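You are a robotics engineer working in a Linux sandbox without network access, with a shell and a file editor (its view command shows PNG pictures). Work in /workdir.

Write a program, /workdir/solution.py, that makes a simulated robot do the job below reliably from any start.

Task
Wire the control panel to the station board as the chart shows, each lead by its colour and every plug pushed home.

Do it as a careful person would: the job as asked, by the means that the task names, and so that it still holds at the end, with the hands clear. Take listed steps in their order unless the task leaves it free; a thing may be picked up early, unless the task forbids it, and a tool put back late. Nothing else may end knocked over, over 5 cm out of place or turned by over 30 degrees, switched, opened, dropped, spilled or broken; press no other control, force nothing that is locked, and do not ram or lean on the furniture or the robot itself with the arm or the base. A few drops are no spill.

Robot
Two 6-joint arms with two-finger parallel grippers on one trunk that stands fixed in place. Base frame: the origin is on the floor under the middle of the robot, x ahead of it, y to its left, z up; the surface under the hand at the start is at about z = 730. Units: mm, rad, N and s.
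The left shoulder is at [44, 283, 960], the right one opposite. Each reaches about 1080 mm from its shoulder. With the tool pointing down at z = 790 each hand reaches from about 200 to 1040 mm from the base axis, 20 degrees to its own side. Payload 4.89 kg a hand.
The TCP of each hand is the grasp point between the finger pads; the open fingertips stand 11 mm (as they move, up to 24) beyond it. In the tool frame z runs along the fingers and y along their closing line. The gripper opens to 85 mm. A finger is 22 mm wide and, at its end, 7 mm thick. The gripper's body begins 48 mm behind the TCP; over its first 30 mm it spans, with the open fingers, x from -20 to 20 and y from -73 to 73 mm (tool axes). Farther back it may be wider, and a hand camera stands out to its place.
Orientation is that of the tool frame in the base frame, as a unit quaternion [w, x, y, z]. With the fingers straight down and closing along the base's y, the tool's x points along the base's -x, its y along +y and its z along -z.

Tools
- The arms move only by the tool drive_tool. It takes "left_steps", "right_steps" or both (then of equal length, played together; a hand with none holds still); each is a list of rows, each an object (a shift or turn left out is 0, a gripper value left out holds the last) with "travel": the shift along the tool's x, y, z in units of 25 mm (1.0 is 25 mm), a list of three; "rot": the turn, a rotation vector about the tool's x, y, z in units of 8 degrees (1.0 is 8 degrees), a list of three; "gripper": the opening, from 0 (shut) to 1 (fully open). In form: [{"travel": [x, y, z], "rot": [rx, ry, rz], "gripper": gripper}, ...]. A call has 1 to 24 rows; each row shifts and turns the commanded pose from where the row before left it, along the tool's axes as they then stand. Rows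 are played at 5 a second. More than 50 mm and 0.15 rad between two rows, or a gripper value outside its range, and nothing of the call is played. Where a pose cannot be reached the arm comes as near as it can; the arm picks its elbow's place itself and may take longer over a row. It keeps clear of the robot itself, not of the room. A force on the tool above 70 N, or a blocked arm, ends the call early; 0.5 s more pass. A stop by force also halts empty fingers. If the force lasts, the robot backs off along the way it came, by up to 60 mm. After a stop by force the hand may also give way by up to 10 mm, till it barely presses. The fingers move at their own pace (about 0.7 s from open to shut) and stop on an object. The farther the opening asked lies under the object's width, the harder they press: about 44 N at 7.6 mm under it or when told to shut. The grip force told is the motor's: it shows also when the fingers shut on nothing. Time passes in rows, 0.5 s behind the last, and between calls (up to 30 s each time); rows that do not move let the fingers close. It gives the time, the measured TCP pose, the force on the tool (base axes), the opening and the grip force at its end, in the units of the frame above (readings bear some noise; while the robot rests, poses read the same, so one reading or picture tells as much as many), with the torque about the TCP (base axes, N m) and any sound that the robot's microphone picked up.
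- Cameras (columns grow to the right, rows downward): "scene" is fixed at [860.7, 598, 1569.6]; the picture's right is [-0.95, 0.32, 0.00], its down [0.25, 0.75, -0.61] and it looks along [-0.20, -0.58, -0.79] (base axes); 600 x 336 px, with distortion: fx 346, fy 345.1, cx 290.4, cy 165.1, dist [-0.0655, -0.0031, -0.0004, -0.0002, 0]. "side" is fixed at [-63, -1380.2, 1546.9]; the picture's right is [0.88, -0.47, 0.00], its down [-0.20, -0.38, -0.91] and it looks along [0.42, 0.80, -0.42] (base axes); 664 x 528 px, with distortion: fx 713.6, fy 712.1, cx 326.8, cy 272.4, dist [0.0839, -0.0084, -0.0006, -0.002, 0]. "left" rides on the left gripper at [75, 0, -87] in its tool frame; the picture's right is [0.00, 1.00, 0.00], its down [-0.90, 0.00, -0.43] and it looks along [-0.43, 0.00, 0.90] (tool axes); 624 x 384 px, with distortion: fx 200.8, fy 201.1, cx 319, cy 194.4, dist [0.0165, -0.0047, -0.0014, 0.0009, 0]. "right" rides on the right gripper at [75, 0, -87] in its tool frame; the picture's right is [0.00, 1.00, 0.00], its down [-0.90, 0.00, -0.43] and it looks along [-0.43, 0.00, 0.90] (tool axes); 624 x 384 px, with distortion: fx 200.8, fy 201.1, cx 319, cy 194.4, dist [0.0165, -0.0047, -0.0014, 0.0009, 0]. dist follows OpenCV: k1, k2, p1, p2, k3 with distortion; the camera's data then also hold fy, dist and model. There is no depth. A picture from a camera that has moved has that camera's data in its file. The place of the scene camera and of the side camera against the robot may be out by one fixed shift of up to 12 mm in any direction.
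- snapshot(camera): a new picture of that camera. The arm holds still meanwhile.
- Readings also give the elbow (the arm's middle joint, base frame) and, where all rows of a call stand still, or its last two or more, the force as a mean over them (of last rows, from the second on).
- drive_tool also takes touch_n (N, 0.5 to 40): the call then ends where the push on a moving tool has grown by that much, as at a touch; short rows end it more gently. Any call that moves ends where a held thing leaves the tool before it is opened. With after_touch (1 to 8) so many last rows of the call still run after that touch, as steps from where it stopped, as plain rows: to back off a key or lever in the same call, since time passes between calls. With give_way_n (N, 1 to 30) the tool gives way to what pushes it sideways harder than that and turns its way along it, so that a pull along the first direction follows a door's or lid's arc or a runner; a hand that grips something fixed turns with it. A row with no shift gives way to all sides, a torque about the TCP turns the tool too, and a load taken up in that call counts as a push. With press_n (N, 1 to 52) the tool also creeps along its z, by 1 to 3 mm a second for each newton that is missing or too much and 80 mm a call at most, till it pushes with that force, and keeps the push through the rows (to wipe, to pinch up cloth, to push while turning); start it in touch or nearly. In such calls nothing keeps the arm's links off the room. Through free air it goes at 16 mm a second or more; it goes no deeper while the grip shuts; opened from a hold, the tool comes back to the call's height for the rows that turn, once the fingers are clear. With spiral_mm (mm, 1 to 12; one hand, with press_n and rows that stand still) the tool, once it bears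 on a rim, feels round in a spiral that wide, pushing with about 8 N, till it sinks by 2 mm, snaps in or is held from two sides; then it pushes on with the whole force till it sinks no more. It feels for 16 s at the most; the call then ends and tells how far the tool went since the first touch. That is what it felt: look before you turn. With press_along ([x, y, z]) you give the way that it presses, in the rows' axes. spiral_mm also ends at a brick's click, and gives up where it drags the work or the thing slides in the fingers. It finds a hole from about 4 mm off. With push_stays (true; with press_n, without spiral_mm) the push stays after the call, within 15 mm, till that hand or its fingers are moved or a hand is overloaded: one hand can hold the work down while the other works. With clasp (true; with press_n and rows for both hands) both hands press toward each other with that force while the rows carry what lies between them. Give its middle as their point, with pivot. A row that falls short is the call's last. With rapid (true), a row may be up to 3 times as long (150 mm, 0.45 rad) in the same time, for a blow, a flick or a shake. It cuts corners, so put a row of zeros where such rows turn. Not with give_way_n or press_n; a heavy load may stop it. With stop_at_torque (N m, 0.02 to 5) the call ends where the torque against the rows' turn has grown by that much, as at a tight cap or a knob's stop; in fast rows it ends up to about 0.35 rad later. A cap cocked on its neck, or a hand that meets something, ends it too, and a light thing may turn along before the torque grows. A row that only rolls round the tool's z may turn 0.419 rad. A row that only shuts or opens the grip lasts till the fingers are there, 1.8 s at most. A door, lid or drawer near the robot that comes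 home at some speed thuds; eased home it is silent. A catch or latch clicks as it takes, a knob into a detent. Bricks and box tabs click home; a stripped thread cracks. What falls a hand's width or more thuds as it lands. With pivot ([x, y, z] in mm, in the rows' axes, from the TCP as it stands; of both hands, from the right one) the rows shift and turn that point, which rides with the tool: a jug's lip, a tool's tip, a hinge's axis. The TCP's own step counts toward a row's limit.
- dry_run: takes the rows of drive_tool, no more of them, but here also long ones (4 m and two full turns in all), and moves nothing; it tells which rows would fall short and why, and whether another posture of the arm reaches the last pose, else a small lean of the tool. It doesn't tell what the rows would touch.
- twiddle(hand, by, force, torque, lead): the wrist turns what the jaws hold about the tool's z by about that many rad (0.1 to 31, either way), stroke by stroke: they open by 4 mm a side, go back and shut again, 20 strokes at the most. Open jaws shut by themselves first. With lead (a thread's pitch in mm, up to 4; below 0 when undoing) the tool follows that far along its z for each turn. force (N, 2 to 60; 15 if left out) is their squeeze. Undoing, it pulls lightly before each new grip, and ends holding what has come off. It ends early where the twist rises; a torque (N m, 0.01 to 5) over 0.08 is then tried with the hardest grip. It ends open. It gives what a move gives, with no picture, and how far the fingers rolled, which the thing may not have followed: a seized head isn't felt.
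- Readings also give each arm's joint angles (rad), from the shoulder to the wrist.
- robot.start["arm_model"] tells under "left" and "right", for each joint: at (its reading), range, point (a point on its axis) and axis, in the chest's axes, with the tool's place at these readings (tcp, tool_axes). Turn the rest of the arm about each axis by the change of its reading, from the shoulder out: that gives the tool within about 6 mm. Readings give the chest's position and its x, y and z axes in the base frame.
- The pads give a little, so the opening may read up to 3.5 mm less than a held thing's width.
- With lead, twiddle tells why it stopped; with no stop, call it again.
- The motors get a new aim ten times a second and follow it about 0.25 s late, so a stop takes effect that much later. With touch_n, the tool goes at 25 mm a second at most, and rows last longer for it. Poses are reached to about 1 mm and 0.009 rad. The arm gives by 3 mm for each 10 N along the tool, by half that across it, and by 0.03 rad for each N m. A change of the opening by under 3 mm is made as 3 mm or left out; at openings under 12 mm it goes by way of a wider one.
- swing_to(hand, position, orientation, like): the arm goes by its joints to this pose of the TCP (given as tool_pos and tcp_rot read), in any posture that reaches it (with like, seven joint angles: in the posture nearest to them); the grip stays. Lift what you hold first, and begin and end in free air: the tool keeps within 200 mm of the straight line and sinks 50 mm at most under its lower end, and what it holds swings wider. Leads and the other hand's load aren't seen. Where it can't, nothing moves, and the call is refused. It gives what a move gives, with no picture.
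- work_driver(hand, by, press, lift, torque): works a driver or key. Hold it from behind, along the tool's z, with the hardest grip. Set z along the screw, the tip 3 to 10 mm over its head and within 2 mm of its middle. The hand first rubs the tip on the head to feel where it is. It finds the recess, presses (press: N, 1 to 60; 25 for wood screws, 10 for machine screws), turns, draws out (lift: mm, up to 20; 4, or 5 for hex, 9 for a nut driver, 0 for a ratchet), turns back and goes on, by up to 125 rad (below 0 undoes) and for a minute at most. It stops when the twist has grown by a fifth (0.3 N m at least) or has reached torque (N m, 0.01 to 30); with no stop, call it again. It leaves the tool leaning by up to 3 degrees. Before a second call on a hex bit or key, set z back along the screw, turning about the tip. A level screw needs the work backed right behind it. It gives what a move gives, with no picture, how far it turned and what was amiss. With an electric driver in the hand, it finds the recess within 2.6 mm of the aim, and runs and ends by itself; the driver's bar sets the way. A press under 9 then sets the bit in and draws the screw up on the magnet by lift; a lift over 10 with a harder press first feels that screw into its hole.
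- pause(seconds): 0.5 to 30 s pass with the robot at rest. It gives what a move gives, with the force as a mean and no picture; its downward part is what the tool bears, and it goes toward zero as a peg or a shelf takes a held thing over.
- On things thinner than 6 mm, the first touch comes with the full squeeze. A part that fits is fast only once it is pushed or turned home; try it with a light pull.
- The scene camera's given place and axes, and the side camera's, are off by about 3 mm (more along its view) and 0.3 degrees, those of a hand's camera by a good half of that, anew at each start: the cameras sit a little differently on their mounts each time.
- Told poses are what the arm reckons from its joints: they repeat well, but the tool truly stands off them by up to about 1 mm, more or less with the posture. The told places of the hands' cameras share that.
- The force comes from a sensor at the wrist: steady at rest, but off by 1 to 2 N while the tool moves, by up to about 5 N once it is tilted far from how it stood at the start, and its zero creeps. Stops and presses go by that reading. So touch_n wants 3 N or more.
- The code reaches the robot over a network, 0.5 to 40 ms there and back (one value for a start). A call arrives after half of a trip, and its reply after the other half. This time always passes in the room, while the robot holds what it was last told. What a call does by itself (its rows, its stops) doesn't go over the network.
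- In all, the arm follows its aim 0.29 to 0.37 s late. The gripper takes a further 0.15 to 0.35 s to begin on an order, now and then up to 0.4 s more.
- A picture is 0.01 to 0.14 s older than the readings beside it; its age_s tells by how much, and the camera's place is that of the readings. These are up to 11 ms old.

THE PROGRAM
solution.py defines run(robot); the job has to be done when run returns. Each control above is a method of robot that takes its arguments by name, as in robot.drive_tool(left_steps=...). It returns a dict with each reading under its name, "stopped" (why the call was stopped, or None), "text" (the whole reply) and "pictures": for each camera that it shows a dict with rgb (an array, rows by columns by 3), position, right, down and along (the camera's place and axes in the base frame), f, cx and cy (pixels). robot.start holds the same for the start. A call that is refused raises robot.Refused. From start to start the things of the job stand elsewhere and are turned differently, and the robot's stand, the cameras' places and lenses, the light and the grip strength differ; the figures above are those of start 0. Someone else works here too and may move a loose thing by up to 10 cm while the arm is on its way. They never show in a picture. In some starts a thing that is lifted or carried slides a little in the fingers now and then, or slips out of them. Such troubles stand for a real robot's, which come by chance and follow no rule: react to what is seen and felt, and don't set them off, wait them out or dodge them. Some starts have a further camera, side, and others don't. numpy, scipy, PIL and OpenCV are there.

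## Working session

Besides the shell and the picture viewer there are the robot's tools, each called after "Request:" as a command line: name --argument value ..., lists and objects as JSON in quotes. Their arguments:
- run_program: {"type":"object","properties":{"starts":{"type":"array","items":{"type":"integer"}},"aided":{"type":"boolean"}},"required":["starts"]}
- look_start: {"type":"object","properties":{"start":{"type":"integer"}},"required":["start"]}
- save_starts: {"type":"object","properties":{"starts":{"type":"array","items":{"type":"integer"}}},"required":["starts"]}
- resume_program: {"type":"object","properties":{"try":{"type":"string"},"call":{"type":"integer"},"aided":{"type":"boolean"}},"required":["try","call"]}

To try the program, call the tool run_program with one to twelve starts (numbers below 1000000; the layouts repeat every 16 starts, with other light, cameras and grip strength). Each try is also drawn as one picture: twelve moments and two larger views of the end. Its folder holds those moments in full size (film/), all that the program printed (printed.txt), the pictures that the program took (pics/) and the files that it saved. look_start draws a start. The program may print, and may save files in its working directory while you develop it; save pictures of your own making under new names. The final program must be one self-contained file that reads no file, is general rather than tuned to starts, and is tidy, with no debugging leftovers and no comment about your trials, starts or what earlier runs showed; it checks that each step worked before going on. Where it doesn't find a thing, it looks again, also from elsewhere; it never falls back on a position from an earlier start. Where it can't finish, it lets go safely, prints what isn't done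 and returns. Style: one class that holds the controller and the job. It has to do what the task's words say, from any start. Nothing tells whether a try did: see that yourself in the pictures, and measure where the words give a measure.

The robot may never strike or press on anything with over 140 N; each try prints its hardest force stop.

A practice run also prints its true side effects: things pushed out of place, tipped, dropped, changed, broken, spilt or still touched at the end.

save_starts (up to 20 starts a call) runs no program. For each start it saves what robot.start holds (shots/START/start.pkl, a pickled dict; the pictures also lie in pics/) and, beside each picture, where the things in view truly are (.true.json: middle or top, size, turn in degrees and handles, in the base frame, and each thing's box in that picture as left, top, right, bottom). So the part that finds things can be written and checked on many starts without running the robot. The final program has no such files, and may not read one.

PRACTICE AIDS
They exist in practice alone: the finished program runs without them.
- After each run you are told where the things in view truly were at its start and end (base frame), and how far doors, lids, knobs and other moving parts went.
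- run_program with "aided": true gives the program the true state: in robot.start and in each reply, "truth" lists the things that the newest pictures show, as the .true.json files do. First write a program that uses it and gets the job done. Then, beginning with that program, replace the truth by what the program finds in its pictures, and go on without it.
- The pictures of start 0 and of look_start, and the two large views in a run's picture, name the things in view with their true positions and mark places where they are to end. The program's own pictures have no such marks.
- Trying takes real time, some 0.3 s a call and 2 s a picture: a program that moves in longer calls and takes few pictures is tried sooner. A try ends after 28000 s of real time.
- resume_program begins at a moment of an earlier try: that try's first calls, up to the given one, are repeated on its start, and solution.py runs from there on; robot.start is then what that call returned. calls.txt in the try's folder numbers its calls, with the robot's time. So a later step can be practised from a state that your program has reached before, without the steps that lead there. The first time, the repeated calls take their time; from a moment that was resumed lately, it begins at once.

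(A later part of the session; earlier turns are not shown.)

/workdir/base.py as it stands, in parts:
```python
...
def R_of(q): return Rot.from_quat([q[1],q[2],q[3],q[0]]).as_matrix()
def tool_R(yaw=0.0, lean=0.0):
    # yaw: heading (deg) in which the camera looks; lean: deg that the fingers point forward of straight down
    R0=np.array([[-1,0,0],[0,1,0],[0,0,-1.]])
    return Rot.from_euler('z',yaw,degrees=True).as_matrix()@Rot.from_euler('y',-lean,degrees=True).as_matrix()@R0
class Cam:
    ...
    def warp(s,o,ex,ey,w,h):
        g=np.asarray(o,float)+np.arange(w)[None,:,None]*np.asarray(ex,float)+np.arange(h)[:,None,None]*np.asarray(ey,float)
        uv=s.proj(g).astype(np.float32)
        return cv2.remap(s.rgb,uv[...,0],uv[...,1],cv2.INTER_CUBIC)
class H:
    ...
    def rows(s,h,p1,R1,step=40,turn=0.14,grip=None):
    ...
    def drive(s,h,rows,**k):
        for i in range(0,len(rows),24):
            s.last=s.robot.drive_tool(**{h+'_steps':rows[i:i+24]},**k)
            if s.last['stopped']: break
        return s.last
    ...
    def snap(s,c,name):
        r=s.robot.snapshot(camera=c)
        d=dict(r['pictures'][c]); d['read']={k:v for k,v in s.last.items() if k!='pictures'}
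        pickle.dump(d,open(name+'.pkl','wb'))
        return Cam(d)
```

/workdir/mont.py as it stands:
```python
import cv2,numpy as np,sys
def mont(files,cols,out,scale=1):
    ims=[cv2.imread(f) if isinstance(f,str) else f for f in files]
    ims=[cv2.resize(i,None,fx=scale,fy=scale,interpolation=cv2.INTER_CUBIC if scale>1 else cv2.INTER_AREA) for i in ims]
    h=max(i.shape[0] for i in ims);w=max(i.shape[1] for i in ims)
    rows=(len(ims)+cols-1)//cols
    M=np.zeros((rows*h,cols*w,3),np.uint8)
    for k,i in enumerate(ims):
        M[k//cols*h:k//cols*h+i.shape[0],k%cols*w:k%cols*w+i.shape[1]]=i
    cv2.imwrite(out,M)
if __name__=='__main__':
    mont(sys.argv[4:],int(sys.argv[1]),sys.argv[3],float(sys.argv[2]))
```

View /workdir/v/a.png

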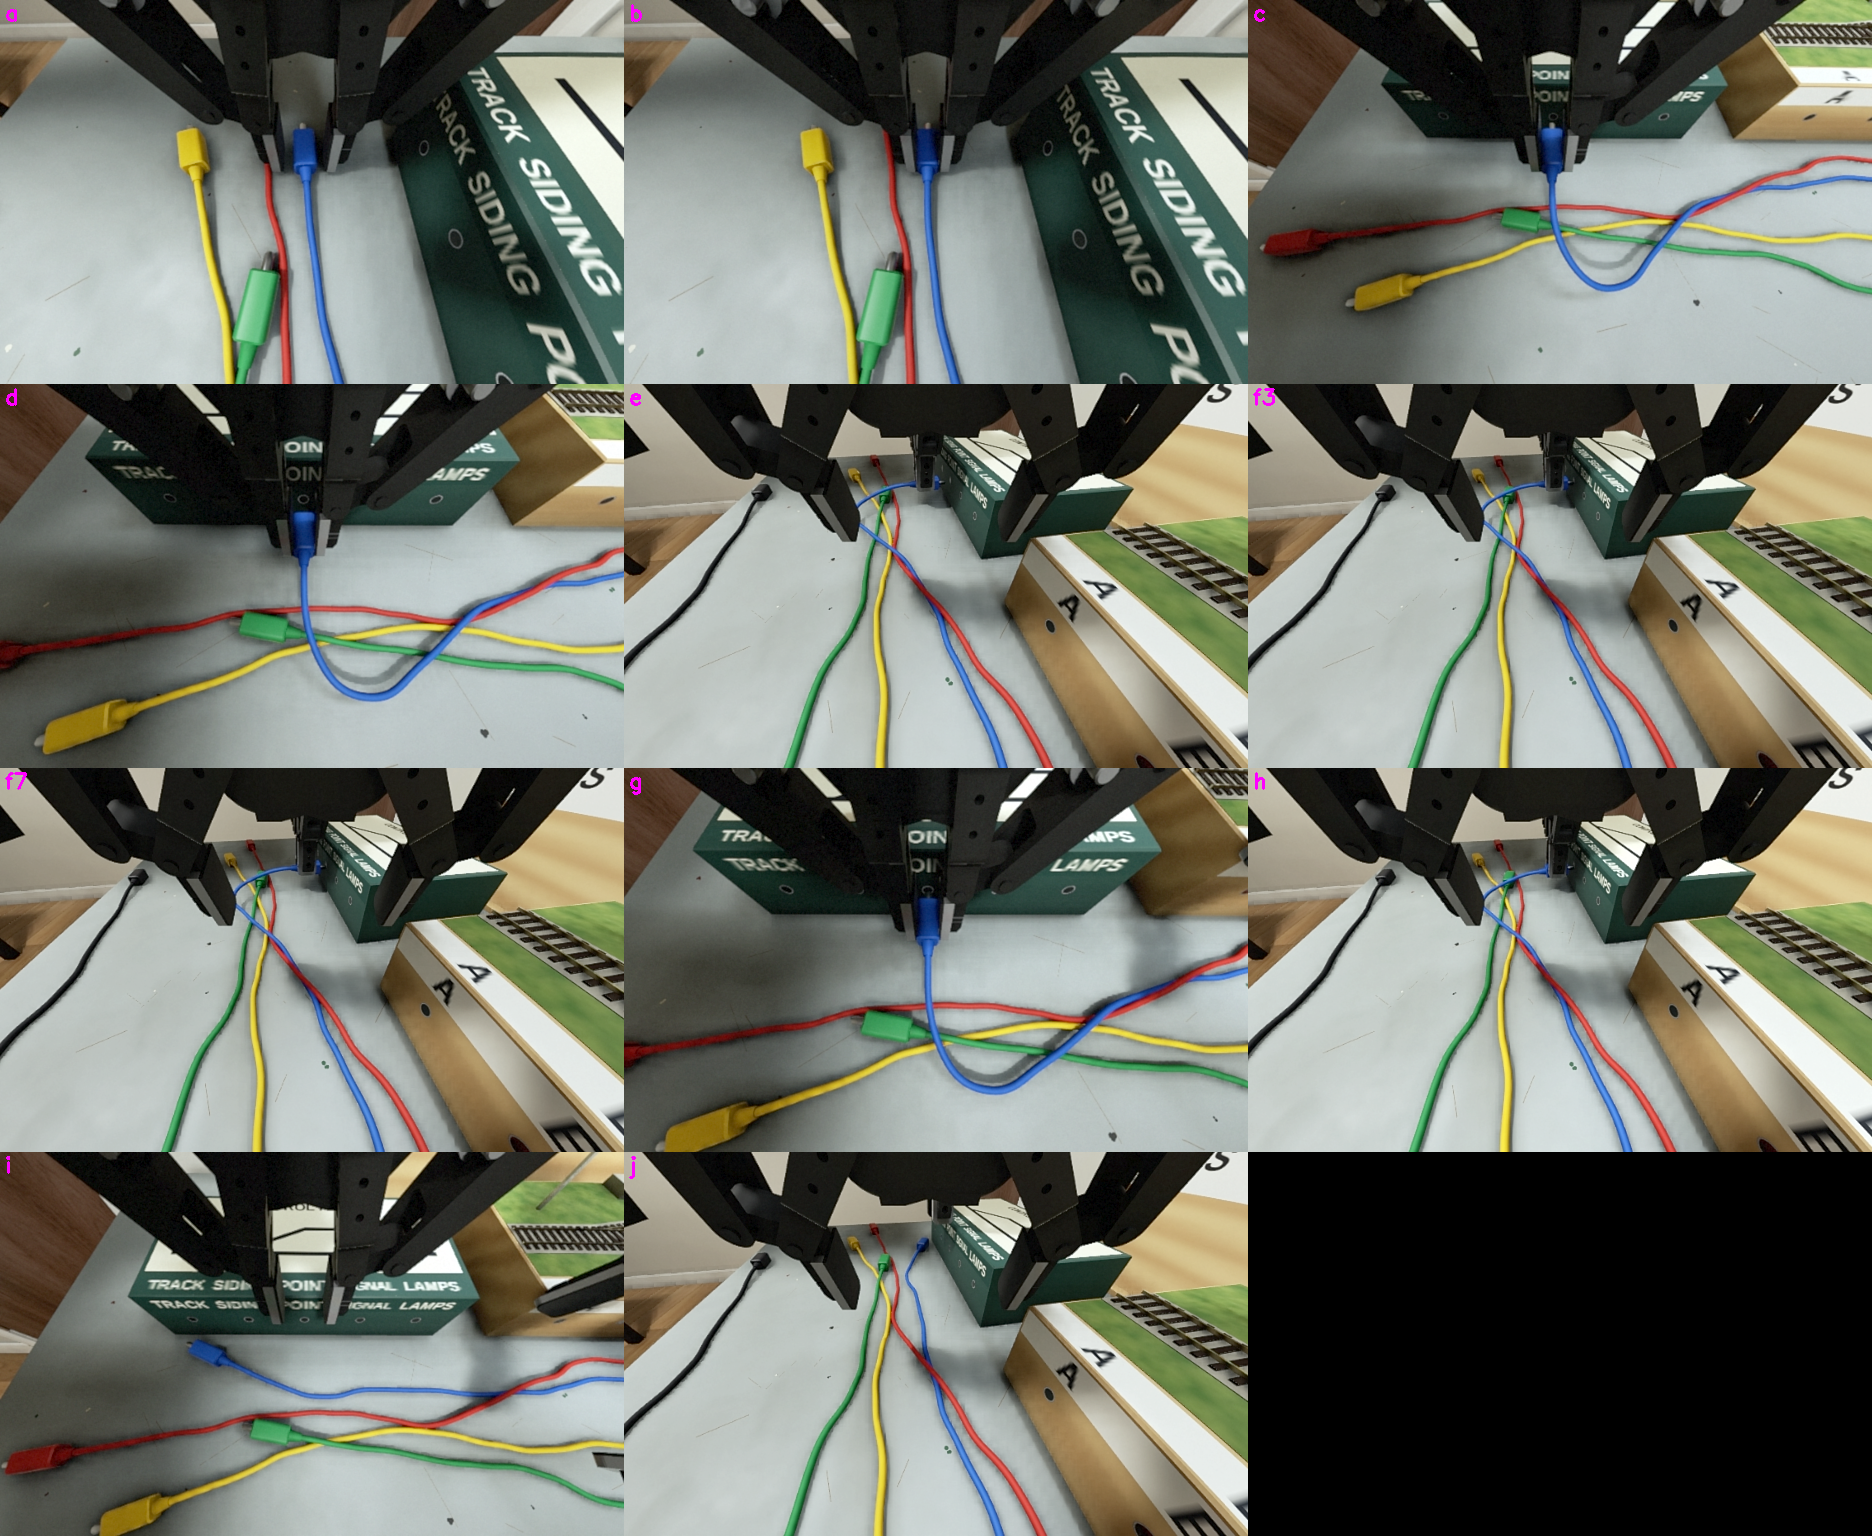

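```bash
cd /workdir; cat > pz.py <<'E'
import sys,pickle,cv2,numpy as np
from mont import mont
d=sys.argv[1]; cols=int(sys.argv[2]); sc=float(sys.argv[3]); x0,y0,x1,y1=map(int,sys.argv[4].split(','))
ims=[]
for n in sys.argv[5:]:
    im=pickle.load(open(f'{d}/{n}.pkl','rb'))['rgb'][y0:y1,x0:x1]
    im=(255*(im[::-1,::-1,::-1]/255.)**0.55).astype(np.uint8).copy()
    im=cv2.resize(im,None,fx=sc,fy=sc,interpolation=cv2.INTER_CUBIC)
    cv2.putText(im,n,(5,20),0,.7,(255,0,255),2); ims.append(im)
mont(ims,cols,'v/a.png',1)
E
python3 pz.py runs/003_start0 4 6 280,195,360,305 b c d g e f3 f7 h
```

```text
(no output)
```

View /workdir/v/a.png

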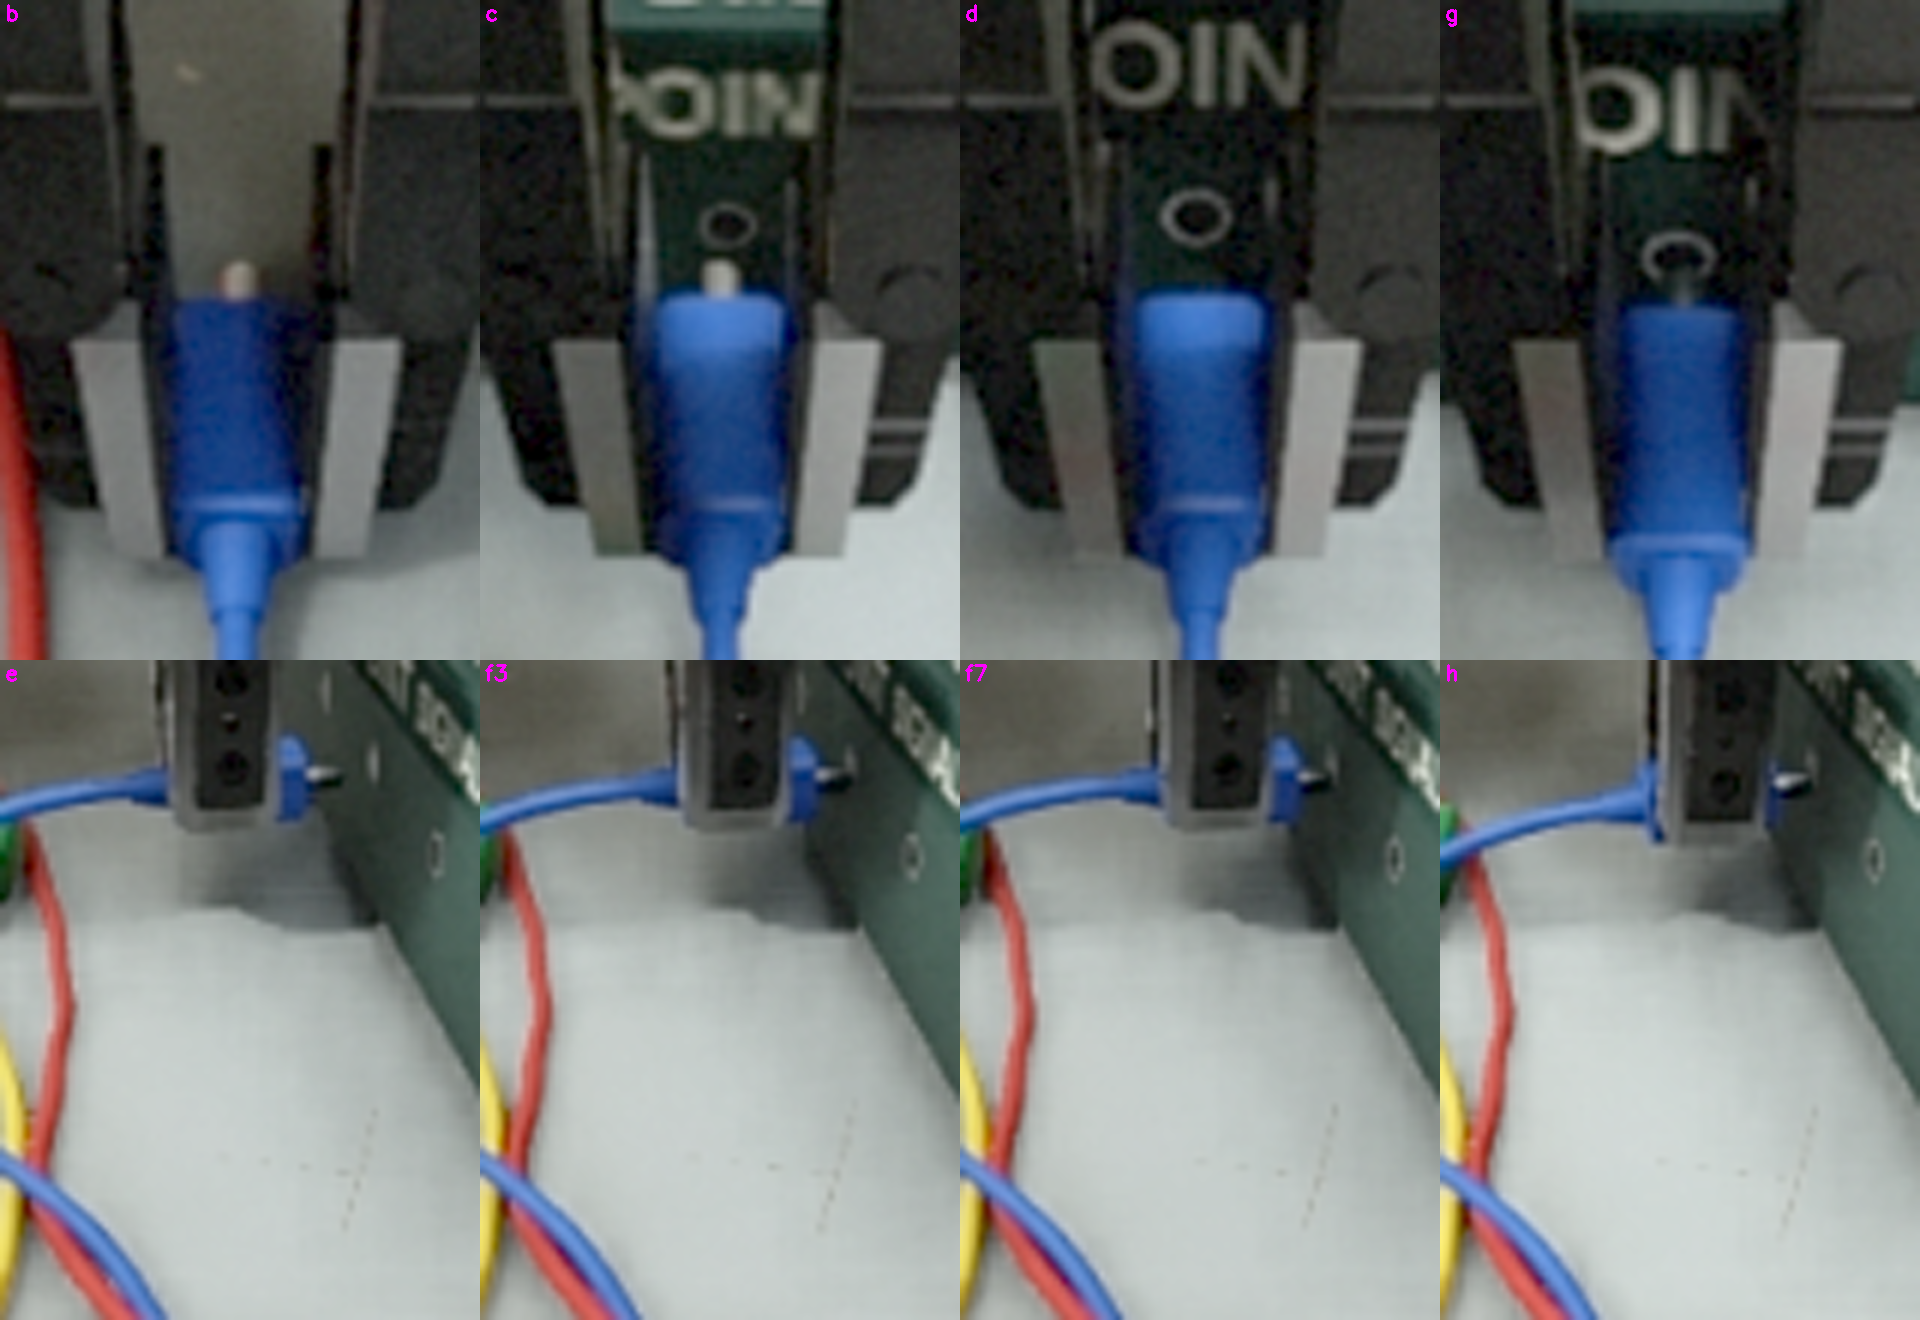

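```bash
cd /workdir; python3 - <<'E'
from base import *
L=lambda n:Cam(pickle.load(open(f'runs/003_start0/{n}.pkl','rb')))
ims=[]
for n in ['e','f3','h']:
    c=L(n); im=c.warp([700,200,790],[.1,0,0],[0,0,-.1],640,640)
    im=(255*(im/255.)**0.5).astype(np.uint8)
    for k in range(0,640,100):
        im[k,::4]=255; im[::4,k]=255
    ims.append(im)
top=np.hstack(ims); ims=[]
for n in ['c','d','g']:
    c=L(n); im=c.warp([756,232,790],[0,-.1,0],[0,0,-.1],640,640)
    im=(255*(im/255.)**0.5).astype(np.uint8)
    for k in range(0,640,100):
        im[k,::4]=255; im[::4,k+20]=255
    ims.append(im)
cv2.imwrite('v/a.png',np.vstack([top,np.hstack(ims)])[...,::-1])
for n in 'bcdg':
    c=L(n); r=c.d['read']; R=R_of(r['left_tcp_rot']); p=np.array(r['left_tool_pos'])
    print(n,p,R.T@(c.p-p),np.round(c.R@R,4).tolist())
E
```

```text
b [693.2 305.6 757.2] [ 7.47855330e+01  7.43244460e-02 -8.62227843e+01] [[-0.0008, 1.0, -0.001], [-0.9026, -0.0011, -0.4305], [-0.4305, 0.0005, 0.9026]]
c [700.7 200.2 800.4] [ 75.42984917   0.14962406 -86.4523306 ] [[0.0006, 1.0, 0.0018], [-0.9031, 0.0013, -0.4295], [-0.4295, -0.0014, 0.9031]]
d [722.1 199.6 778.1] [ 75.39916581   0.23419166 -86.10250257] [[-0.0014, 1.0, 0.0002], [-0.9031, -0.0012, -0.4294], [-0.4294, -0.0008, 0.9031]]
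g [732.8 199.9 775.5] [ 7.52714160e+01  2.40265471e-02 -8.63734529e+01] [[0.0002, 1.0, 0.0008], [-0.9032, 0.0006, -0.4292], [-0.4292, -0.0007, 0.9032]]
```

View /workdir/v/a.png

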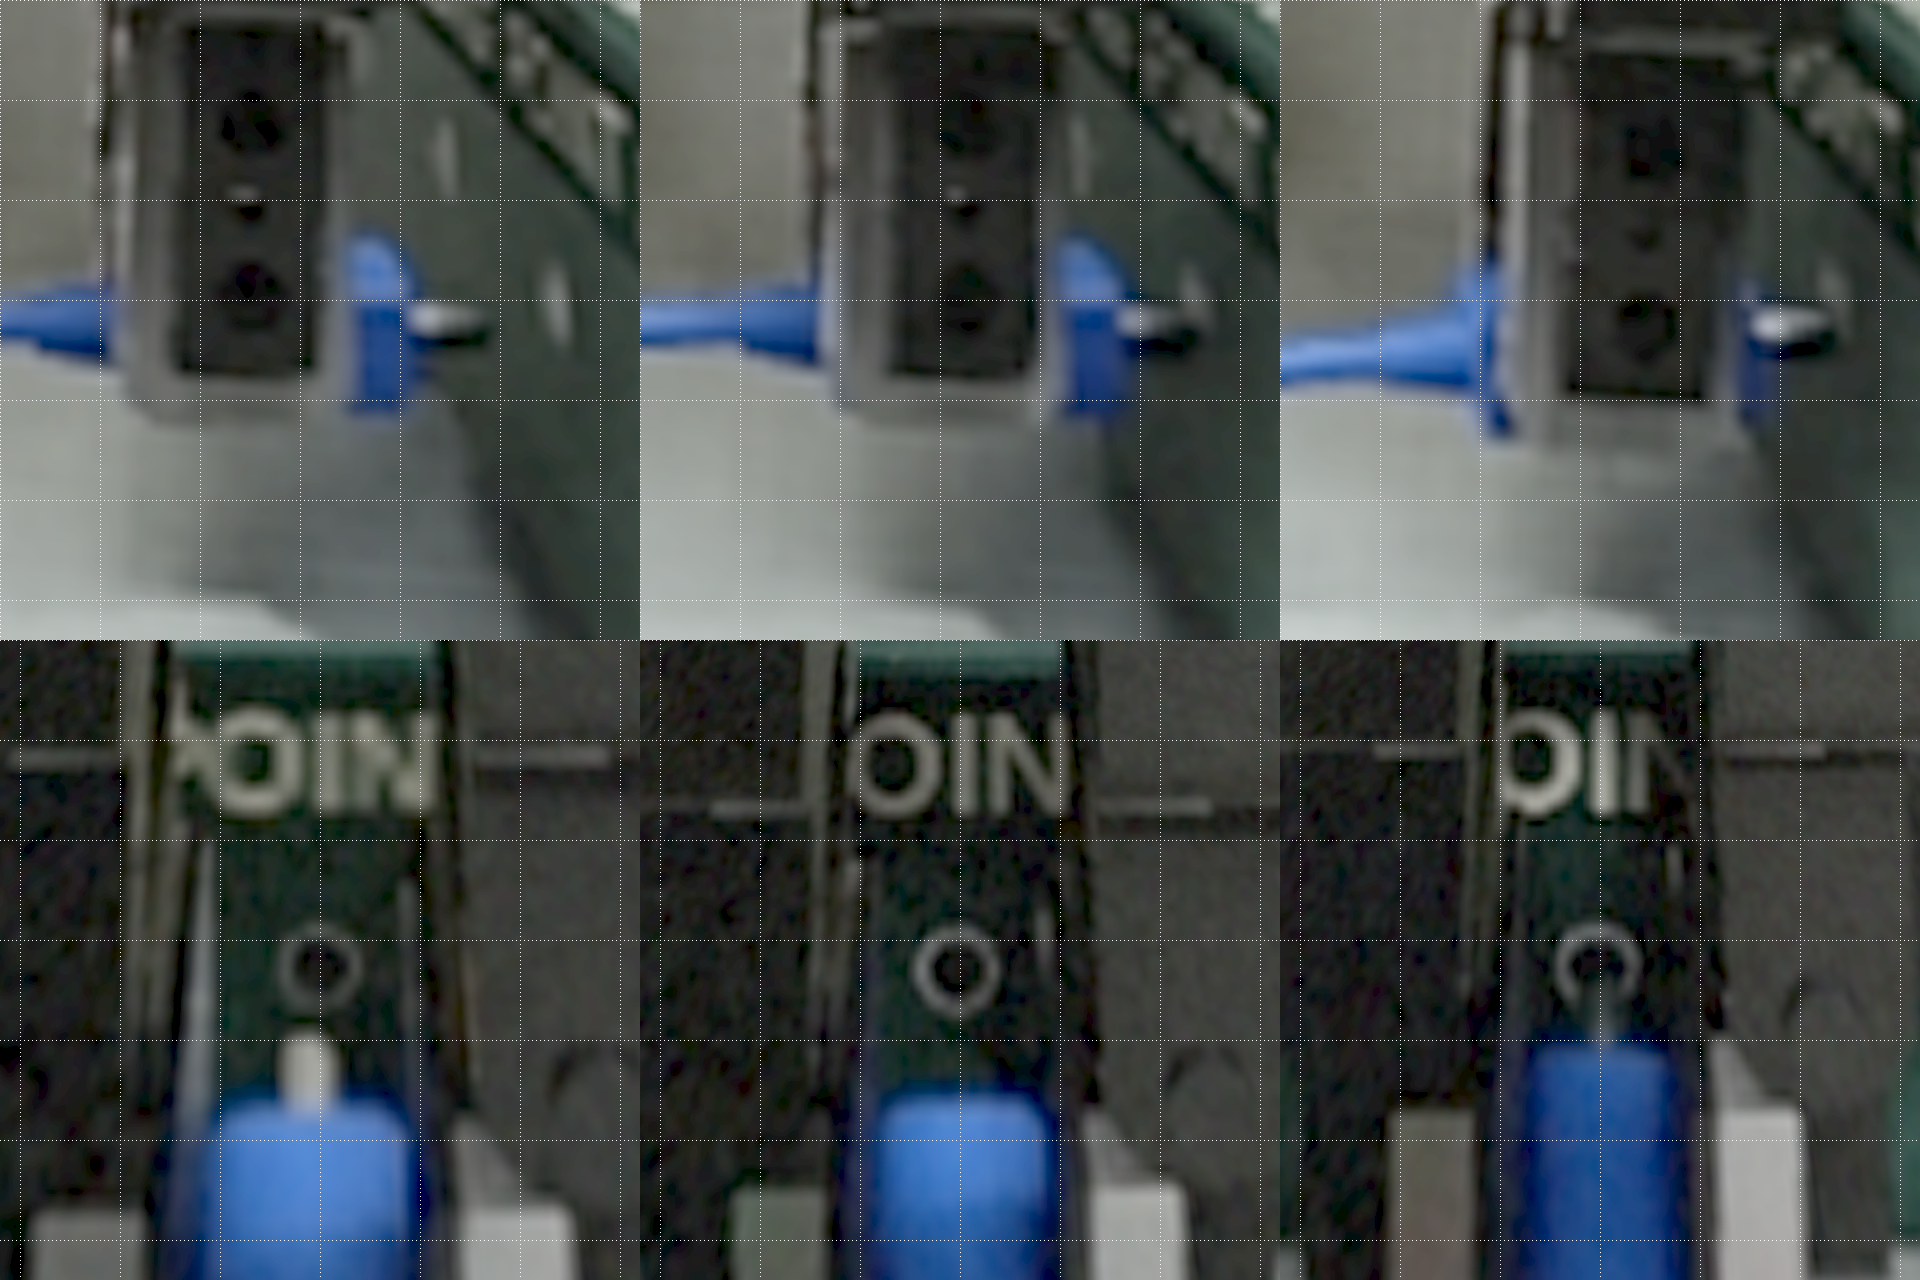

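```bash
cd /workdir; sed -n 18,30p runs/003_start0/calls.txt; cat > t3.py <<'E'
def run(robot):
    h=H(robot)
    def show(tag):
        r=h.last; print(tag,r['time_s'],r['left_tool_pos'],r['left_force'],r['left_wrist_torque'],r['left_width'],r['stopped'],[l for l in r['text'].split('\n') if not l.startswith(('left_','right_','chest','time','left joints','stopped'))])
    h.drive('left',[{'travel':[-0.16,0,-0.08]},{},{}]); show('up')
    for i in range(26):
        h.drive('left',[{'travel':[-0.04,0,0]},{},{}]); show('in')
        if abs(h.last['left_force'][0])>32: break
        if i in (3,7): h.snap('right','f%d'%i)
    h.snap('left','g'); h.snap('right','h')
    for i in range(26):
        h.drive('left',[{'travel':[0.08,0,0]},{},{}]); show('out')
        if h.last['left_tool_pos'][0]<727: break
E
cat base.py t3.py > solution.py
```

```text
18 28.9 s snapshot
19 30.0 s drive_tool
20 33.1 s drive_tool
21 33.1 s snapshot
22 34.0 s drive_tool
23 34.0 s snapshot
24 37.2 s drive_tool
25 37.2 s snapshot
26 38.5 s drive_tool
27 39.8 s drive_tool
28 41.0 s drive_tool
29 42.3 s drive_tool
30 42.3 s snapshot
```

Request:
resume_program --try "003_start0" --call 24

```text
start 0: the program ran to its end; ended at 84 s after 41 calls; force stops 0; side effects: st blue lead a is still touched; picture: runs/004_start0/film.png
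truly, at the start (base frame, mm): red lead middle [698.0, 93.0, 733.0]; red plug middle [653.0, 388.0, 737.0], turned -57.0 degrees; red plug middle [728.0, -202.0, 737.0], turned -23.0 degrees; black lead middle [518.0, -40.0, 733.0]; black plug middle [500.0, 261.0, 737.0], turned -33.0 degrees; black plug middle [533.0, -341.0, 737.0], turned -124.0 degrees; blue lead middle [702.0, 12.0, 733.0]; blue plug middle [693.0, 310.0, 737.0], turned -78.0 degrees; blue plug middle [714.0, -287.0, 737.0], turned -67.0 degrees; green lead middle [629.0, -73.0, 733.0]; green plug middle [670.0, 224.0, 737.0], turned -50.0 degrees; green plug middle [602.0, -372.0, 737.0], turned -86.0 degrees; yellow lead middle [658.0, 16.0, 733.0]; yellow plug middle [621.0, 311.0, 737.0], turned 36.0 degrees; yellow plug middle [651.0, -284.0, 737.0], turned -179.0 degrees
truly, at the end (base frame, mm): red lead middle [696.0, 92.0, 733.0]; red plug middle [653.0, 388.0, 737.0], turned 20.0 degrees; red plug middle [728.0, -204.0, 737.0], turned -60.0 degrees; black lead middle [518.0, -40.0, 733.0]; black plug middle [500.0, 261.0, 737.0], turned -33.0 degrees; black plug middle [533.0, -341.0, 737.0], turned -124.0 degrees; blue lead middle [692.0, -16.0, 737.0]; blue plug middle [730.0, 201.0, 759.0], turned -6.0 degrees; blue plug middle [714.0, -309.0, 737.0], turned -168.0 degrees; green lead middle [629.0, -73.0, 733.0]; green plug middle [670.0, 224.0, 737.0], turned -116.0 degrees; green plug middle [602.0, -372.0, 737.0], turned -86.0 degrees; yellow lead middle [658.0, 16.0, 733.0]; yellow plug middle [621.0, 311.0, 737.0], turned 36.0 degrees; yellow plug middle [651.0, -284.0, 737.0], turned -179.0 degrees
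 [-4.9, 0.7, 1.3] [-0.11, -0.02, -0.01] 14.1 None []
in 47.3 [731.3, 200.0, 780.4] [-6.2, 0.8, 2.3] [-0.1, 0.05, 0.0] 14.1 None []
in 48.6 [731.7, 200.0, 780.2] [-6.3, 0.9, 2.3] [-0.11, 0.05, 0.0] 14.1 None []
in 49.9 [732.3, 200.1, 780.4] [-8.2, 1.6, 2.6] [-0.07, 0.1, 0.01] 14.1 None []
in 51.1 [732.7, 200.1, 780.4] [-9.8, 1.5, 2.9] [-0.02, 0.11, 0.03] 14.1 None []
in 52.4 [733.3, 200.0, 780.3] [-11.8, 2.3, 4.6] [0.06, 0.15, 0.06] 14.1 None []
in 53.6 [733.7, 200.1, 780.3] [-13.0, -0.1, 4.7] [0.06, 0.22, 0.01] 14.1 None []
in 54.9 [735.1, 200.1, 780.2] [-13.4, 1.0, 4.3] [-0.02, 0.12, 0.02] 14.1 None []
in 56.1 [736.6, 199.9, 780.5] [-10.6, 1.9, 3.2] [-0.06, 0.16, 0.02] 14.1 None ['heard: snap']
in 57.4 [736.6, 199.9, 780.6] [-12.6, 2.6, 2.0] [-0.02, 0.21, 0.05] 14.1 None []
in 58.6 [737.9, 200.2, 780.4] [-13.0, 1.4, 4.4] [-0.06, 0.21, 0.02] 14.1 None []
in 59.9 [738.1, 200.2, 780.4] [-16.8, 1.6, 5.3] [-0.04, 0.14, 0.0] 14.1 None []
in 61.2 [738.1, 200.1, 780.4] [-20.8, 2.9, 5.9] [-0.04, 0.11, 0.0] 14.1 None []
in 62.4 [738.1, 200.1, 780.4] [-20.4, 2.9, 6.1] [-0.04, 0.16, 0.01] 14.1 None []
in 63.7 [738.2, 200.1, 780.4] [-23.5, 4.1, 6.6] [-0.02, 0.21, 0.01] 14.1 None []
in 64.9 [738.3, 200.1, 780.4] [-27.2, 2.6, 7.3] [0.0, 0.3, 0.02] 14.1 None []
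in 66.2 [738.5, 200.0, 780.4] [-29.3, 3.7, 5.5] [-0.03, 0.34, 0.02] 14.1 None []
in 67.5 [738.6, 200.0, 780.4] [-32.0, 4.6, 6.4] [0.0, 0.43, 0.02] 14.1 None []
in 68.7 [738.9, 200.0, 780.3] [-35.4, 3.2, 7.3] [0.0, 0.55, 0.03] 14.1 None []
out 70.0 [738.9, 200.0, 780.3] [-28.9, 3.3, 6.2] [-0.01, 0.6, 0.01] 14.1 None []
out 71.3 [738.8, 200.0, 780.2] [-21.7, 3.6, 4.7] [-0.02, 0.61, 0.0] 14.1 None []
out 72.5 [738.6, 200.1, 780.1] [-16.4, 1.3, 3.0] [-0.03, 0.45, 0.0] 14.1 None []
out 73.8 [738.4, 200.1, 779.9] [-9.3, 1.5, 1.8] [-0.04, 0.35, -0.01] 14.1 None []
out 75.1 [738.2, 200.0, 779.6] [-6.4, 0.2, 1.1] [-0.04, 0.21, -0.01] 14.1 None []
out 76.3 [738.1, 200.0, 779.5] [-0.2, 0.4, -0.5] [-0.05, 0.13, -0.02] 14.1 None []
out 77.6 [737.9, 200.0, 779.4] [6.1, 0.7, -2.2] [-0.06, -0.02, -0.02] 14.1 None []
out 78.8 [737.7, 200.1, 779.1] [13.2, -1.5, -4.9] [-0.12, -0.15, -0.05] 14.1 None []
out 80.1 [736.1, 200.0, 779.2] [13.3, 0.1, -5.2] [-0.12, -0.14, -0.02] 14.1 None []
out 81.3 [729.9, 199.9, 779.3] [2.0, 0.5, -2.6] [-0.09, 0.1, -0.01] 14.1 None ['heard: pop']
out 82.6 [727.9, 199.9, 779.4] [0.1, 0.9, 0.0] [-0.08, 0.02, 0.01] 14.1 None []
out 83.9 [726.0, 200.5, 779.2] [0.6, 0.9, -0.3] [-0.1, 0.08, 0.0] 14.1 None []
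```

```bash
cd /workdir; head -10 runs/004_start0/printed.txt; python3 pz.py runs/004_start0 4 6 280,195,360,305 f3 f7 h g
```

```text
up 38.5 [725.9, 199.8, 779.7] [0.5, 0.4, -0.2] [-0.04, 0.06, 0.0] 14.1 None []
in 39.7 [727.4, 200.5, 779.8] [-0.5, 0.4, -0.4] [-0.04, -0.07, 0.01] 14.1 None []
in 41.0 [728.1, 200.0, 780.1] [0.4, 0.1, -0.5] [0.01, 0.04, 0.01] 14.1 None []
in 42.2 [729.0, 200.1, 780.1] [-0.4, 1.1, 2.5] [-0.02, 0.03, 0.02] 14.1 None []
in 43.5 [729.4, 200.1, 780.2] [-1.9, 2.1, 1.4] [-0.05, 0.06, 0.04] 14.1 None []
in 44.8 [730.1, 200.1, 780.4] [-2.7, 0.2, 1.2] [-0.12, 0.06, -0.02] 14.1 None []
in 46.0 [730.9, 200.0, 780.3] [-4.9, 0.7, 1.3] [-0.11, -0.02, -0.01] 14.1 None []
in 47.3 [731.3, 200.0, 780.4] [-6.2, 0.8, 2.3] [-0.1, 0.05, 0.0] 14.1 None []
in 48.6 [731.7, 200.0, 780.2] [-6.3, 0.9, 2.3] [-0.11, 0.05, 0.0] 14.1 None []
in 49.9 [732.3, 200.1, 780.4] [-8.2, 1.6, 2.6] [-0.07, 0.1, 0.01] 14.1 None []
```

View /workdir/v/a.png

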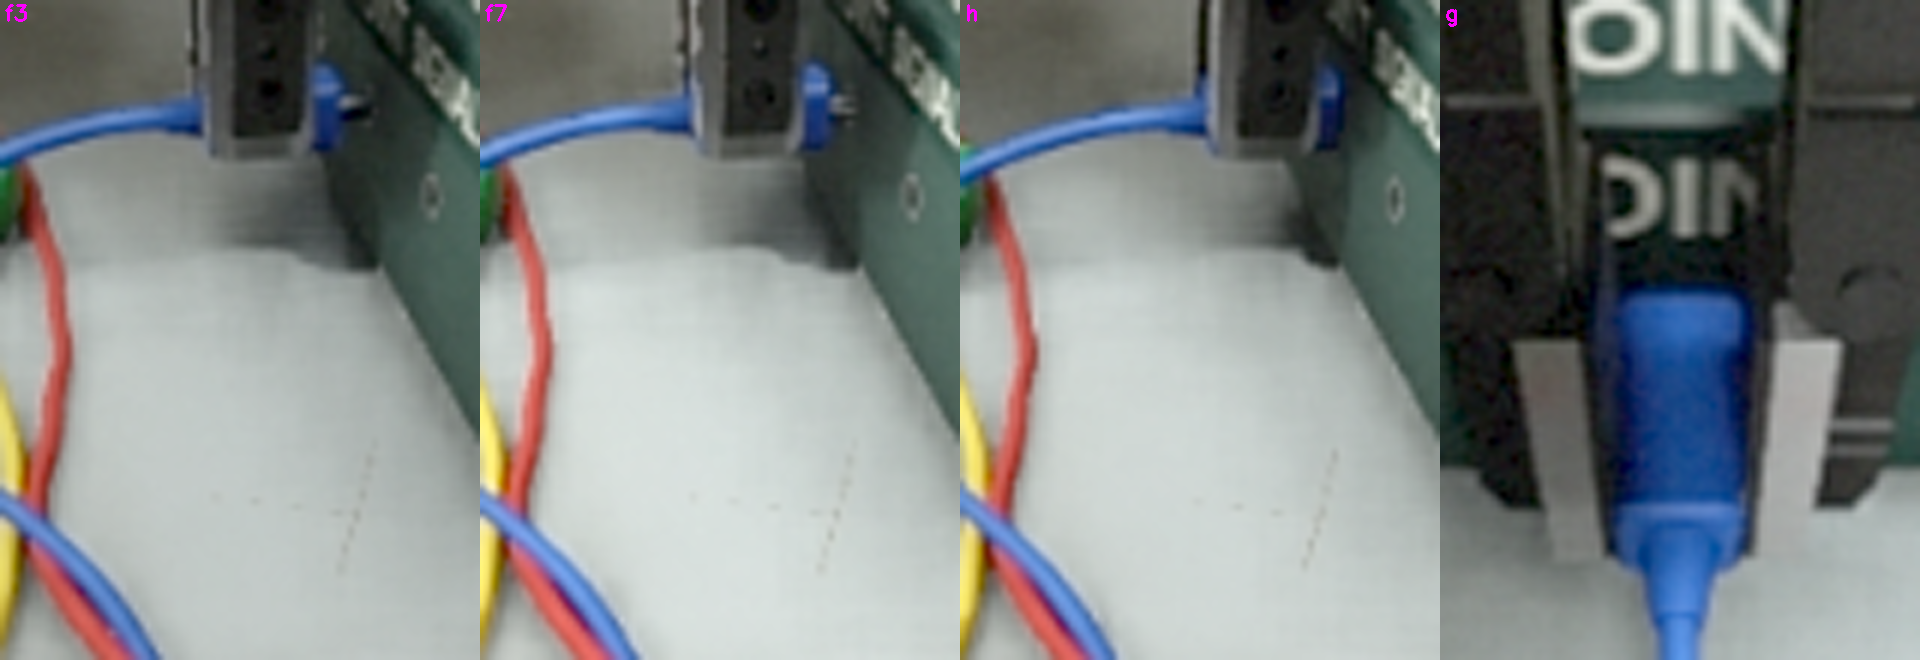

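```bash
cd /workdir; cat >> base.py <<'E'
class G(H):
    def __init__(s,robot):
        H.__init__(s,robot); s.cmd={h:H.pose(s,h) for h in('left','right')}
    def pose(s,h): return s.cmd[h]
    def sync(s,h): s.cmd[h]=H.pose(s,h)
    def go(s,h,p,R,step=40,grip=None,hold=0,**k):
        r=s.drive(h,s.rows(h,p,R,step=step,grip=grip)+[{}]*hold,**k)
        s.cmd[h]=(np.array(p,float),R)
        if r['stopped']: s.sync(h)
        return r
    def show(s,tag,h='left'):
        r=s.last; print(tag,r['time_s'],r[h+'_tool_pos'],r[h+'_force'],r[h+'_wrist_torque'],r[h+'_width'],[l for l in r['text'].split('\n') if not l.startswith(('left_','right_','chest','time','left joints','right joints'))])
E
cat > t4.py <<'E'
def run(robot):
    h=G(robot); R=tool_R(); h.cmd['left']=(np.array([722,200,778.]),R)
    for dy,dz in [(0,-1.5),(0,-1),(0,-.5),(0,.5),(0,1),(0,1.5),(0,2),(0,2.5),(-2,0),(-1.5,0),(-1,0),(1,0),(1.5,0),(2,0)]:
        h.go('left',[725,200+dy,780+dz],R)
        h.go('left',[734,200+dy,780+dz],R,step=1.5,hold=2); h.show((dy,dz))
        h.go('left',[725,200+dy,780+dz],R,step=5)
    for dy,dz in [(0,-2.5),(3,2),(-4,-3)]:
        h.go('left',[726,200+dy,780+dz],R); h.show('pre')
        h.drive('left',[{}]*2,press_n=22,spiral_mm=6,press_along=[-1,0,0]); h.show(('spiral',dy,dz))
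        h.drive('left',[{}]*2); h.show('after')
        h.sync('left'); p,_=h.pose('left')
        h.go('left',p+[-16,0,0],h.pose('left')[1],step=4); h.show('out')
        h.sync('left')
E
cat base.py t4.py > solution.py
```

```text
(no output)
```

Request:
resume_program --try "003_start0" --call 24

```text
start 0: the program ran to its end; ended at 123 s after 54 calls; force stops 0; side effects: st blue lead a is still touched; picture: runs/005_start0/film.png
truly, at the start (base frame, mm): red lead middle [698.0, 93.0, 733.0]; red plug middle [653.0, 388.0, 737.0], turned -57.0 degrees; red plug middle [728.0, -202.0, 737.0], turned -23.0 degrees; black lead middle [518.0, -40.0, 733.0]; black plug middle [500.0, 261.0, 737.0], turned -33.0 degrees; black plug middle [533.0, -341.0, 737.0], turned -124.0 degrees; blue lead middle [702.0, 12.0, 733.0]; blue plug middle [693.0, 310.0, 737.0], turned -78.0 degrees; blue plug middle [714.0, -287.0, 737.0], turned -67.0 degrees; green lead middle [629.0, -73.0, 733.0]; green plug middle [670.0, 224.0, 737.0], turned -50.0 degrees; green plug middle [602.0, -372.0, 737.0], turned -86.0 degrees; yellow lead middle [658.0, 16.0, 733.0]; yellow plug middle [621.0, 311.0, 737.0], turned 36.0 degrees; yellow plug middle [651.0, -284.0, 737.0], turned -179.0 degrees
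truly, at the end (base frame, mm): red lead middle [696.0, 92.0, 733.0]; red plug middle [653.0, 388.0, 737.0], turned 15.0 degrees; red plug middle [728.0, -204.0, 737.0], turned -61.0 degrees; black lead middle [518.0, -40.0, 733.0]; black plug middle [500.0, 261.0, 737.0], turned -33.0 degrees; black plug middle [533.0, -341.0, 737.0], turned -124.0 degrees; blue lead middle [691.0, -16.0, 738.0]; blue plug middle [726.0, 200.0, 761.0], turned 166.0 degrees; blue plug middle [714.0, -309.0, 737.0], turned -168.0 degrees; green lead middle [629.0, -73.0, 733.0]; green plug middle [670.0, 224.0, 737.0], turned -37.0 degrees; green plug middle [602.0, -372.0, 737.0], turned -86.0 degrees; yellow lead middle [658.0, 16.0, 733.0]; yellow plug middle [621.0, 311.0, 737.0], turned 36.0 degrees; yellow plug middle [651.0, -284.0, 737.0], turned -179.0 degrees
.5) 52.8 [731.9, 200.1, 779.8] [-6.8, 1.1, 0.7] [-0.13, 0.09, 0.0] 14.1 []
(0, 1) 57.0 [731.8, 200.3, 779.8] [-6.5, -0.1, -0.1] [-0.01, 0.06, 0.0] 14.1 []
(0, 1.5) 61.2 [731.7, 200.1, 780.9] [-6.0, 1.1, -0.1] [-0.11, 0.14, 0.0] 14.1 []
(0, 2) 65.3 [731.6, 199.9, 781.2] [-6.4, 0.6, -0.8] [-0.08, 0.07, -0.01] 14.1 []
(0, 2.5) 69.5 [731.7, 200.1, 781.3] [-5.8, 1.8, -0.3] [-0.22, 0.18, 0.01] 14.1 []
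(-2, 0) 73.7 [729.1, 198.1, 779.6] [-15.3, 1.9, 4.3] [-0.14, 0.33, 0.02] 14.1 []
(-1.5, 0) 77.8 [731.9, 200.0, 780.6] [-6.1, 4.0, 3.4] [0.01, 0.07, 0.08] 14.1 []
(-1, 0) 82.0 [732.2, 199.8, 780.5] [-7.7, 3.4, 4.8] [0.05, -0.01, 0.08] 14.1 []
(1, 0) 86.2 [732.1, 200.2, 780.4] [-7.4, -0.5, 4.7] [-0.21, 0.05, -0.05] 14.1 []
(1.5, 0) 90.4 [731.9, 200.3, 780.3] [-6.7, -2.7, 3.9] [-0.05, 0.0, -0.08] 14.1 []
(2, 0) 94.5 [731.3, 200.6, 780.5] [-6.8, -4.7, 2.9] [-0.17, 0.07, -0.15] 14.1 []
pre 96.5 [725.6, 200.3, 777.3] [0.8, 0.9, -0.1] [-0.1, 0.11, 0.01] 14.1 []
('spiral', 0, -2.5) 102.5 [739.1, 199.9, 781.5] [-2.0, 1.0, 0.3] [-0.15, 0.03, 0.0] 14.1 ['the left tool went since the first touch: [10.1, -0.3, 4.3]', 'heard: snap', 'stopped in row 2 (left hand): it sank and bears again, or is held from two sides; the commanded pose is now the measured one']
after 103.6 [739.1, 199.9, 781.5] [-0.6, 1.1, -0.4] [-0.15, 0.02, 0.01] 14.1 []
out 105.1 [723.2, 200.0, 781.7] [0.8, 0.5, -0.7] [-0.02, 0.09, 0.0] 14.1 ['heard: pop']
pre 105.9 [725.8, 203.1, 781.7] [0.7, -0.2, -0.6] [0.06, 0.08, 0.0] 14.1 []
('spiral', 3, 2) 110.3 [739.0, 200.8, 781.6] [-1.0, 0.5, 0.2] [-0.06, 0.02, 0.0] 14.1 ['the left tool went since the first touch: [10.1, -2.2, 0.0]', 'heard: snap', 'stopped in row 2 (left hand): it sank and bears again, or is held from two sides; the commanded pose is now the measured one']
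after 111.3 [739.0, 200.8, 781.6] [-0.2, 1.1, -0.3] [-0.11, 0.02, 0.01] 14.1 []
out 112.8 [723.5, 200.8, 781.4] [0.8, 0.5, 0.1] [-0.02, 0.1, 0.0] 14.1 ['heard: pop']
pre 113.7 [725.6, 195.9, 777.4] [0.5, 0.7, -0.6] [-0.06, 0.07, 0.01] 14.1 []
('spiral', -4, -3) 120.2 [739.2, 199.5, 781.5] [-1.3, 0.4, -0.2] [-0.11, -0.03, 0.0] 14.1 ['the left tool went since the first touch: [10.3, 3.5, 4.4]', 'heard: snap', 'stopped in row 2 (left hand): it sank and bears again, or is held from two sides; the commanded pose is now the measured one']
after 121.3 [739.2, 199.5, 781.5] [-0.3, 0.6, -0.6] [-0.1, -0.02, -0.01] 14.1 []
out 122.7 [723.7, 199.4, 781.5] [1.4, 0.6, -0.6] [-0.05, 0.2, 0.0] 14.1 ['heard: pop']
```

```bash
cd /workdir; cat runs/005_start0/printed.txt
```

```text
(0, -1.5) 40.3 [729.1, 200.2, 778.3] [-16.3, 1.5, 5.4] [-0.09, 0.21, 0.02] 14.1 []
(0, -1) 44.5 [729.8, 200.3, 779.0] [-12.5, 2.2, 3.8] [-0.03, 0.2, 0.03] 14.1 []
(0, -0.5) 48.6 [731.8, 200.1, 779.6] [-6.1, 0.8, 2.0] [-0.09, 0.06, -0.01] 14.1 []
(0, 0.5) 52.8 [731.9, 200.1, 779.8] [-6.8, 1.1, 0.7] [-0.13, 0.09, 0.0] 14.1 []
(0, 1) 57.0 [731.8, 200.3, 779.8] [-6.5, -0.1, -0.1] [-0.01, 0.06, 0.0] 14.1 []
(0, 1.5) 61.2 [731.7, 200.1, 780.9] [-6.0, 1.1, -0.1] [-0.11, 0.14, 0.0] 14.1 []
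(0, 2) 65.3 [731.6, 199.9, 781.2] [-6.4, 0.6, -0.8] [-0.08, 0.07, -0.01] 14.1 []
(0, 2.5) 69.5 [731.7, 200.1, 781.3] [-5.8, 1.8, -0.3] [-0.22, 0.18, 0.01] 14.1 []
(-2, 0) 73.7 [729.1, 198.1, 779.6] [-15.3, 1.9, 4.3] [-0.14, 0.33, 0.02] 14.1 []
(-1.5, 0) 77.8 [731.9, 200.0, 780.6] [-6.1, 4.0, 3.4] [0.01, 0.07, 0.08] 14.1 []
(-1, 0) 82.0 [732.2, 199.8, 780.5] [-7.7, 3.4, 4.8] [0.05, -0.01, 0.08] 14.1 []
(1, 0) 86.2 [732.1, 200.2, 780.4] [-7.4, -0.5, 4.7] [-0.21, 0.05, -0.05] 14.1 []
(1.5, 0) 90.4 [731.9, 200.3, 780.3] [-6.7, -2.7, 3.9] [-0.05, 0.0, -0.08] 14.1 []
(2, 0) 94.5 [731.3, 200.6, 780.5] [-6.8, -4.7, 2.9] [-0.17, 0.07, -0.15] 14.1 []
pre 96.5 [725.6, 200.3, 777.3] [0.8, 0.9, -0.1] [-0.1, 0.11, 0.01] 14.1 []
('spiral', 0, -2.5) 102.5 [739.1, 199.9, 781.5] [-2.0, 1.0, 0.3] [-0.15, 0.03, 0.0] 14.1 ['the left tool went since the first touch: [10.1, -0.3, 4.3]', 'heard: snap', 'stopped in row 2 (left hand): it sank and bears again, or is held from two sides; the commanded pose is now the measured one']
after 103.6 [739.1, 199.9, 781.5] [-0.6, 1.1, -0.4] [-0.15, 0.02, 0.01] 14.1 []
out 105.1 [723.2, 200.0, 781.7] [0.8, 0.5, -0.7] [-0.02, 0.09, 0.0] 14.1 ['heard: pop']
pre 105.9 [725.8, 203.1, 781.7] [0.7, -0.2, -0.6] [0.06, 0.08, 0.0] 14.1 []
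('spiral', 3, 2) 110.3 [739.0, 200.8, 781.6] [-1.0, 0.5, 0.2] [-0.06, 0.02, 0.0] 14.1 ['the left tool went since the first touch: [10.1, -2.2, 0.0]', 'heard: snap', 'stopped in row 2 (left hand): it sank and bears again, or is held from two sides; the commanded pose is now the measured one']
after 111.3 [739.0, 200.8, 781.6] [-0.2, 1.1, -0.3] [-0.11, 0.02, 0.01] 14.1 []
out 112.8 [723.5, 200.8, 781.4] [0.8, 0.5, 0.1] [-0.02, 0.1, 0.0] 14.1 ['heard: pop']
pre 113.7 [725.6, 195.9, 777.4] [0.5, 0.7, -0.6] [-0.06, 0.07, 0.01] 14.1 []
('spiral', -4, -3) 120.2 [739.2, 199.5, 781.5] [-1.3, 0.4, -0.2] [-0.11, -0.03, 0.0] 14.1 ['the left tool went since the first touch: [10.3, 3.5, 4.4]', 'heard: snap', 'stopped in row 2 (left hand): it sank and bears again, or is held from two sides; the commanded pose is now the measured one']
after 121.3 [739.2, 199.5, 781.5] [-0.3, 0.6, -0.6] [-0.1, -0.02, -0.01] 14.1 []
out 122.7 [723.7, 199.4, 781.5] [1.4, 0.6, -0.6] [-0.05, 0.2, 0.0] 14.1 ['heard: pop']
```

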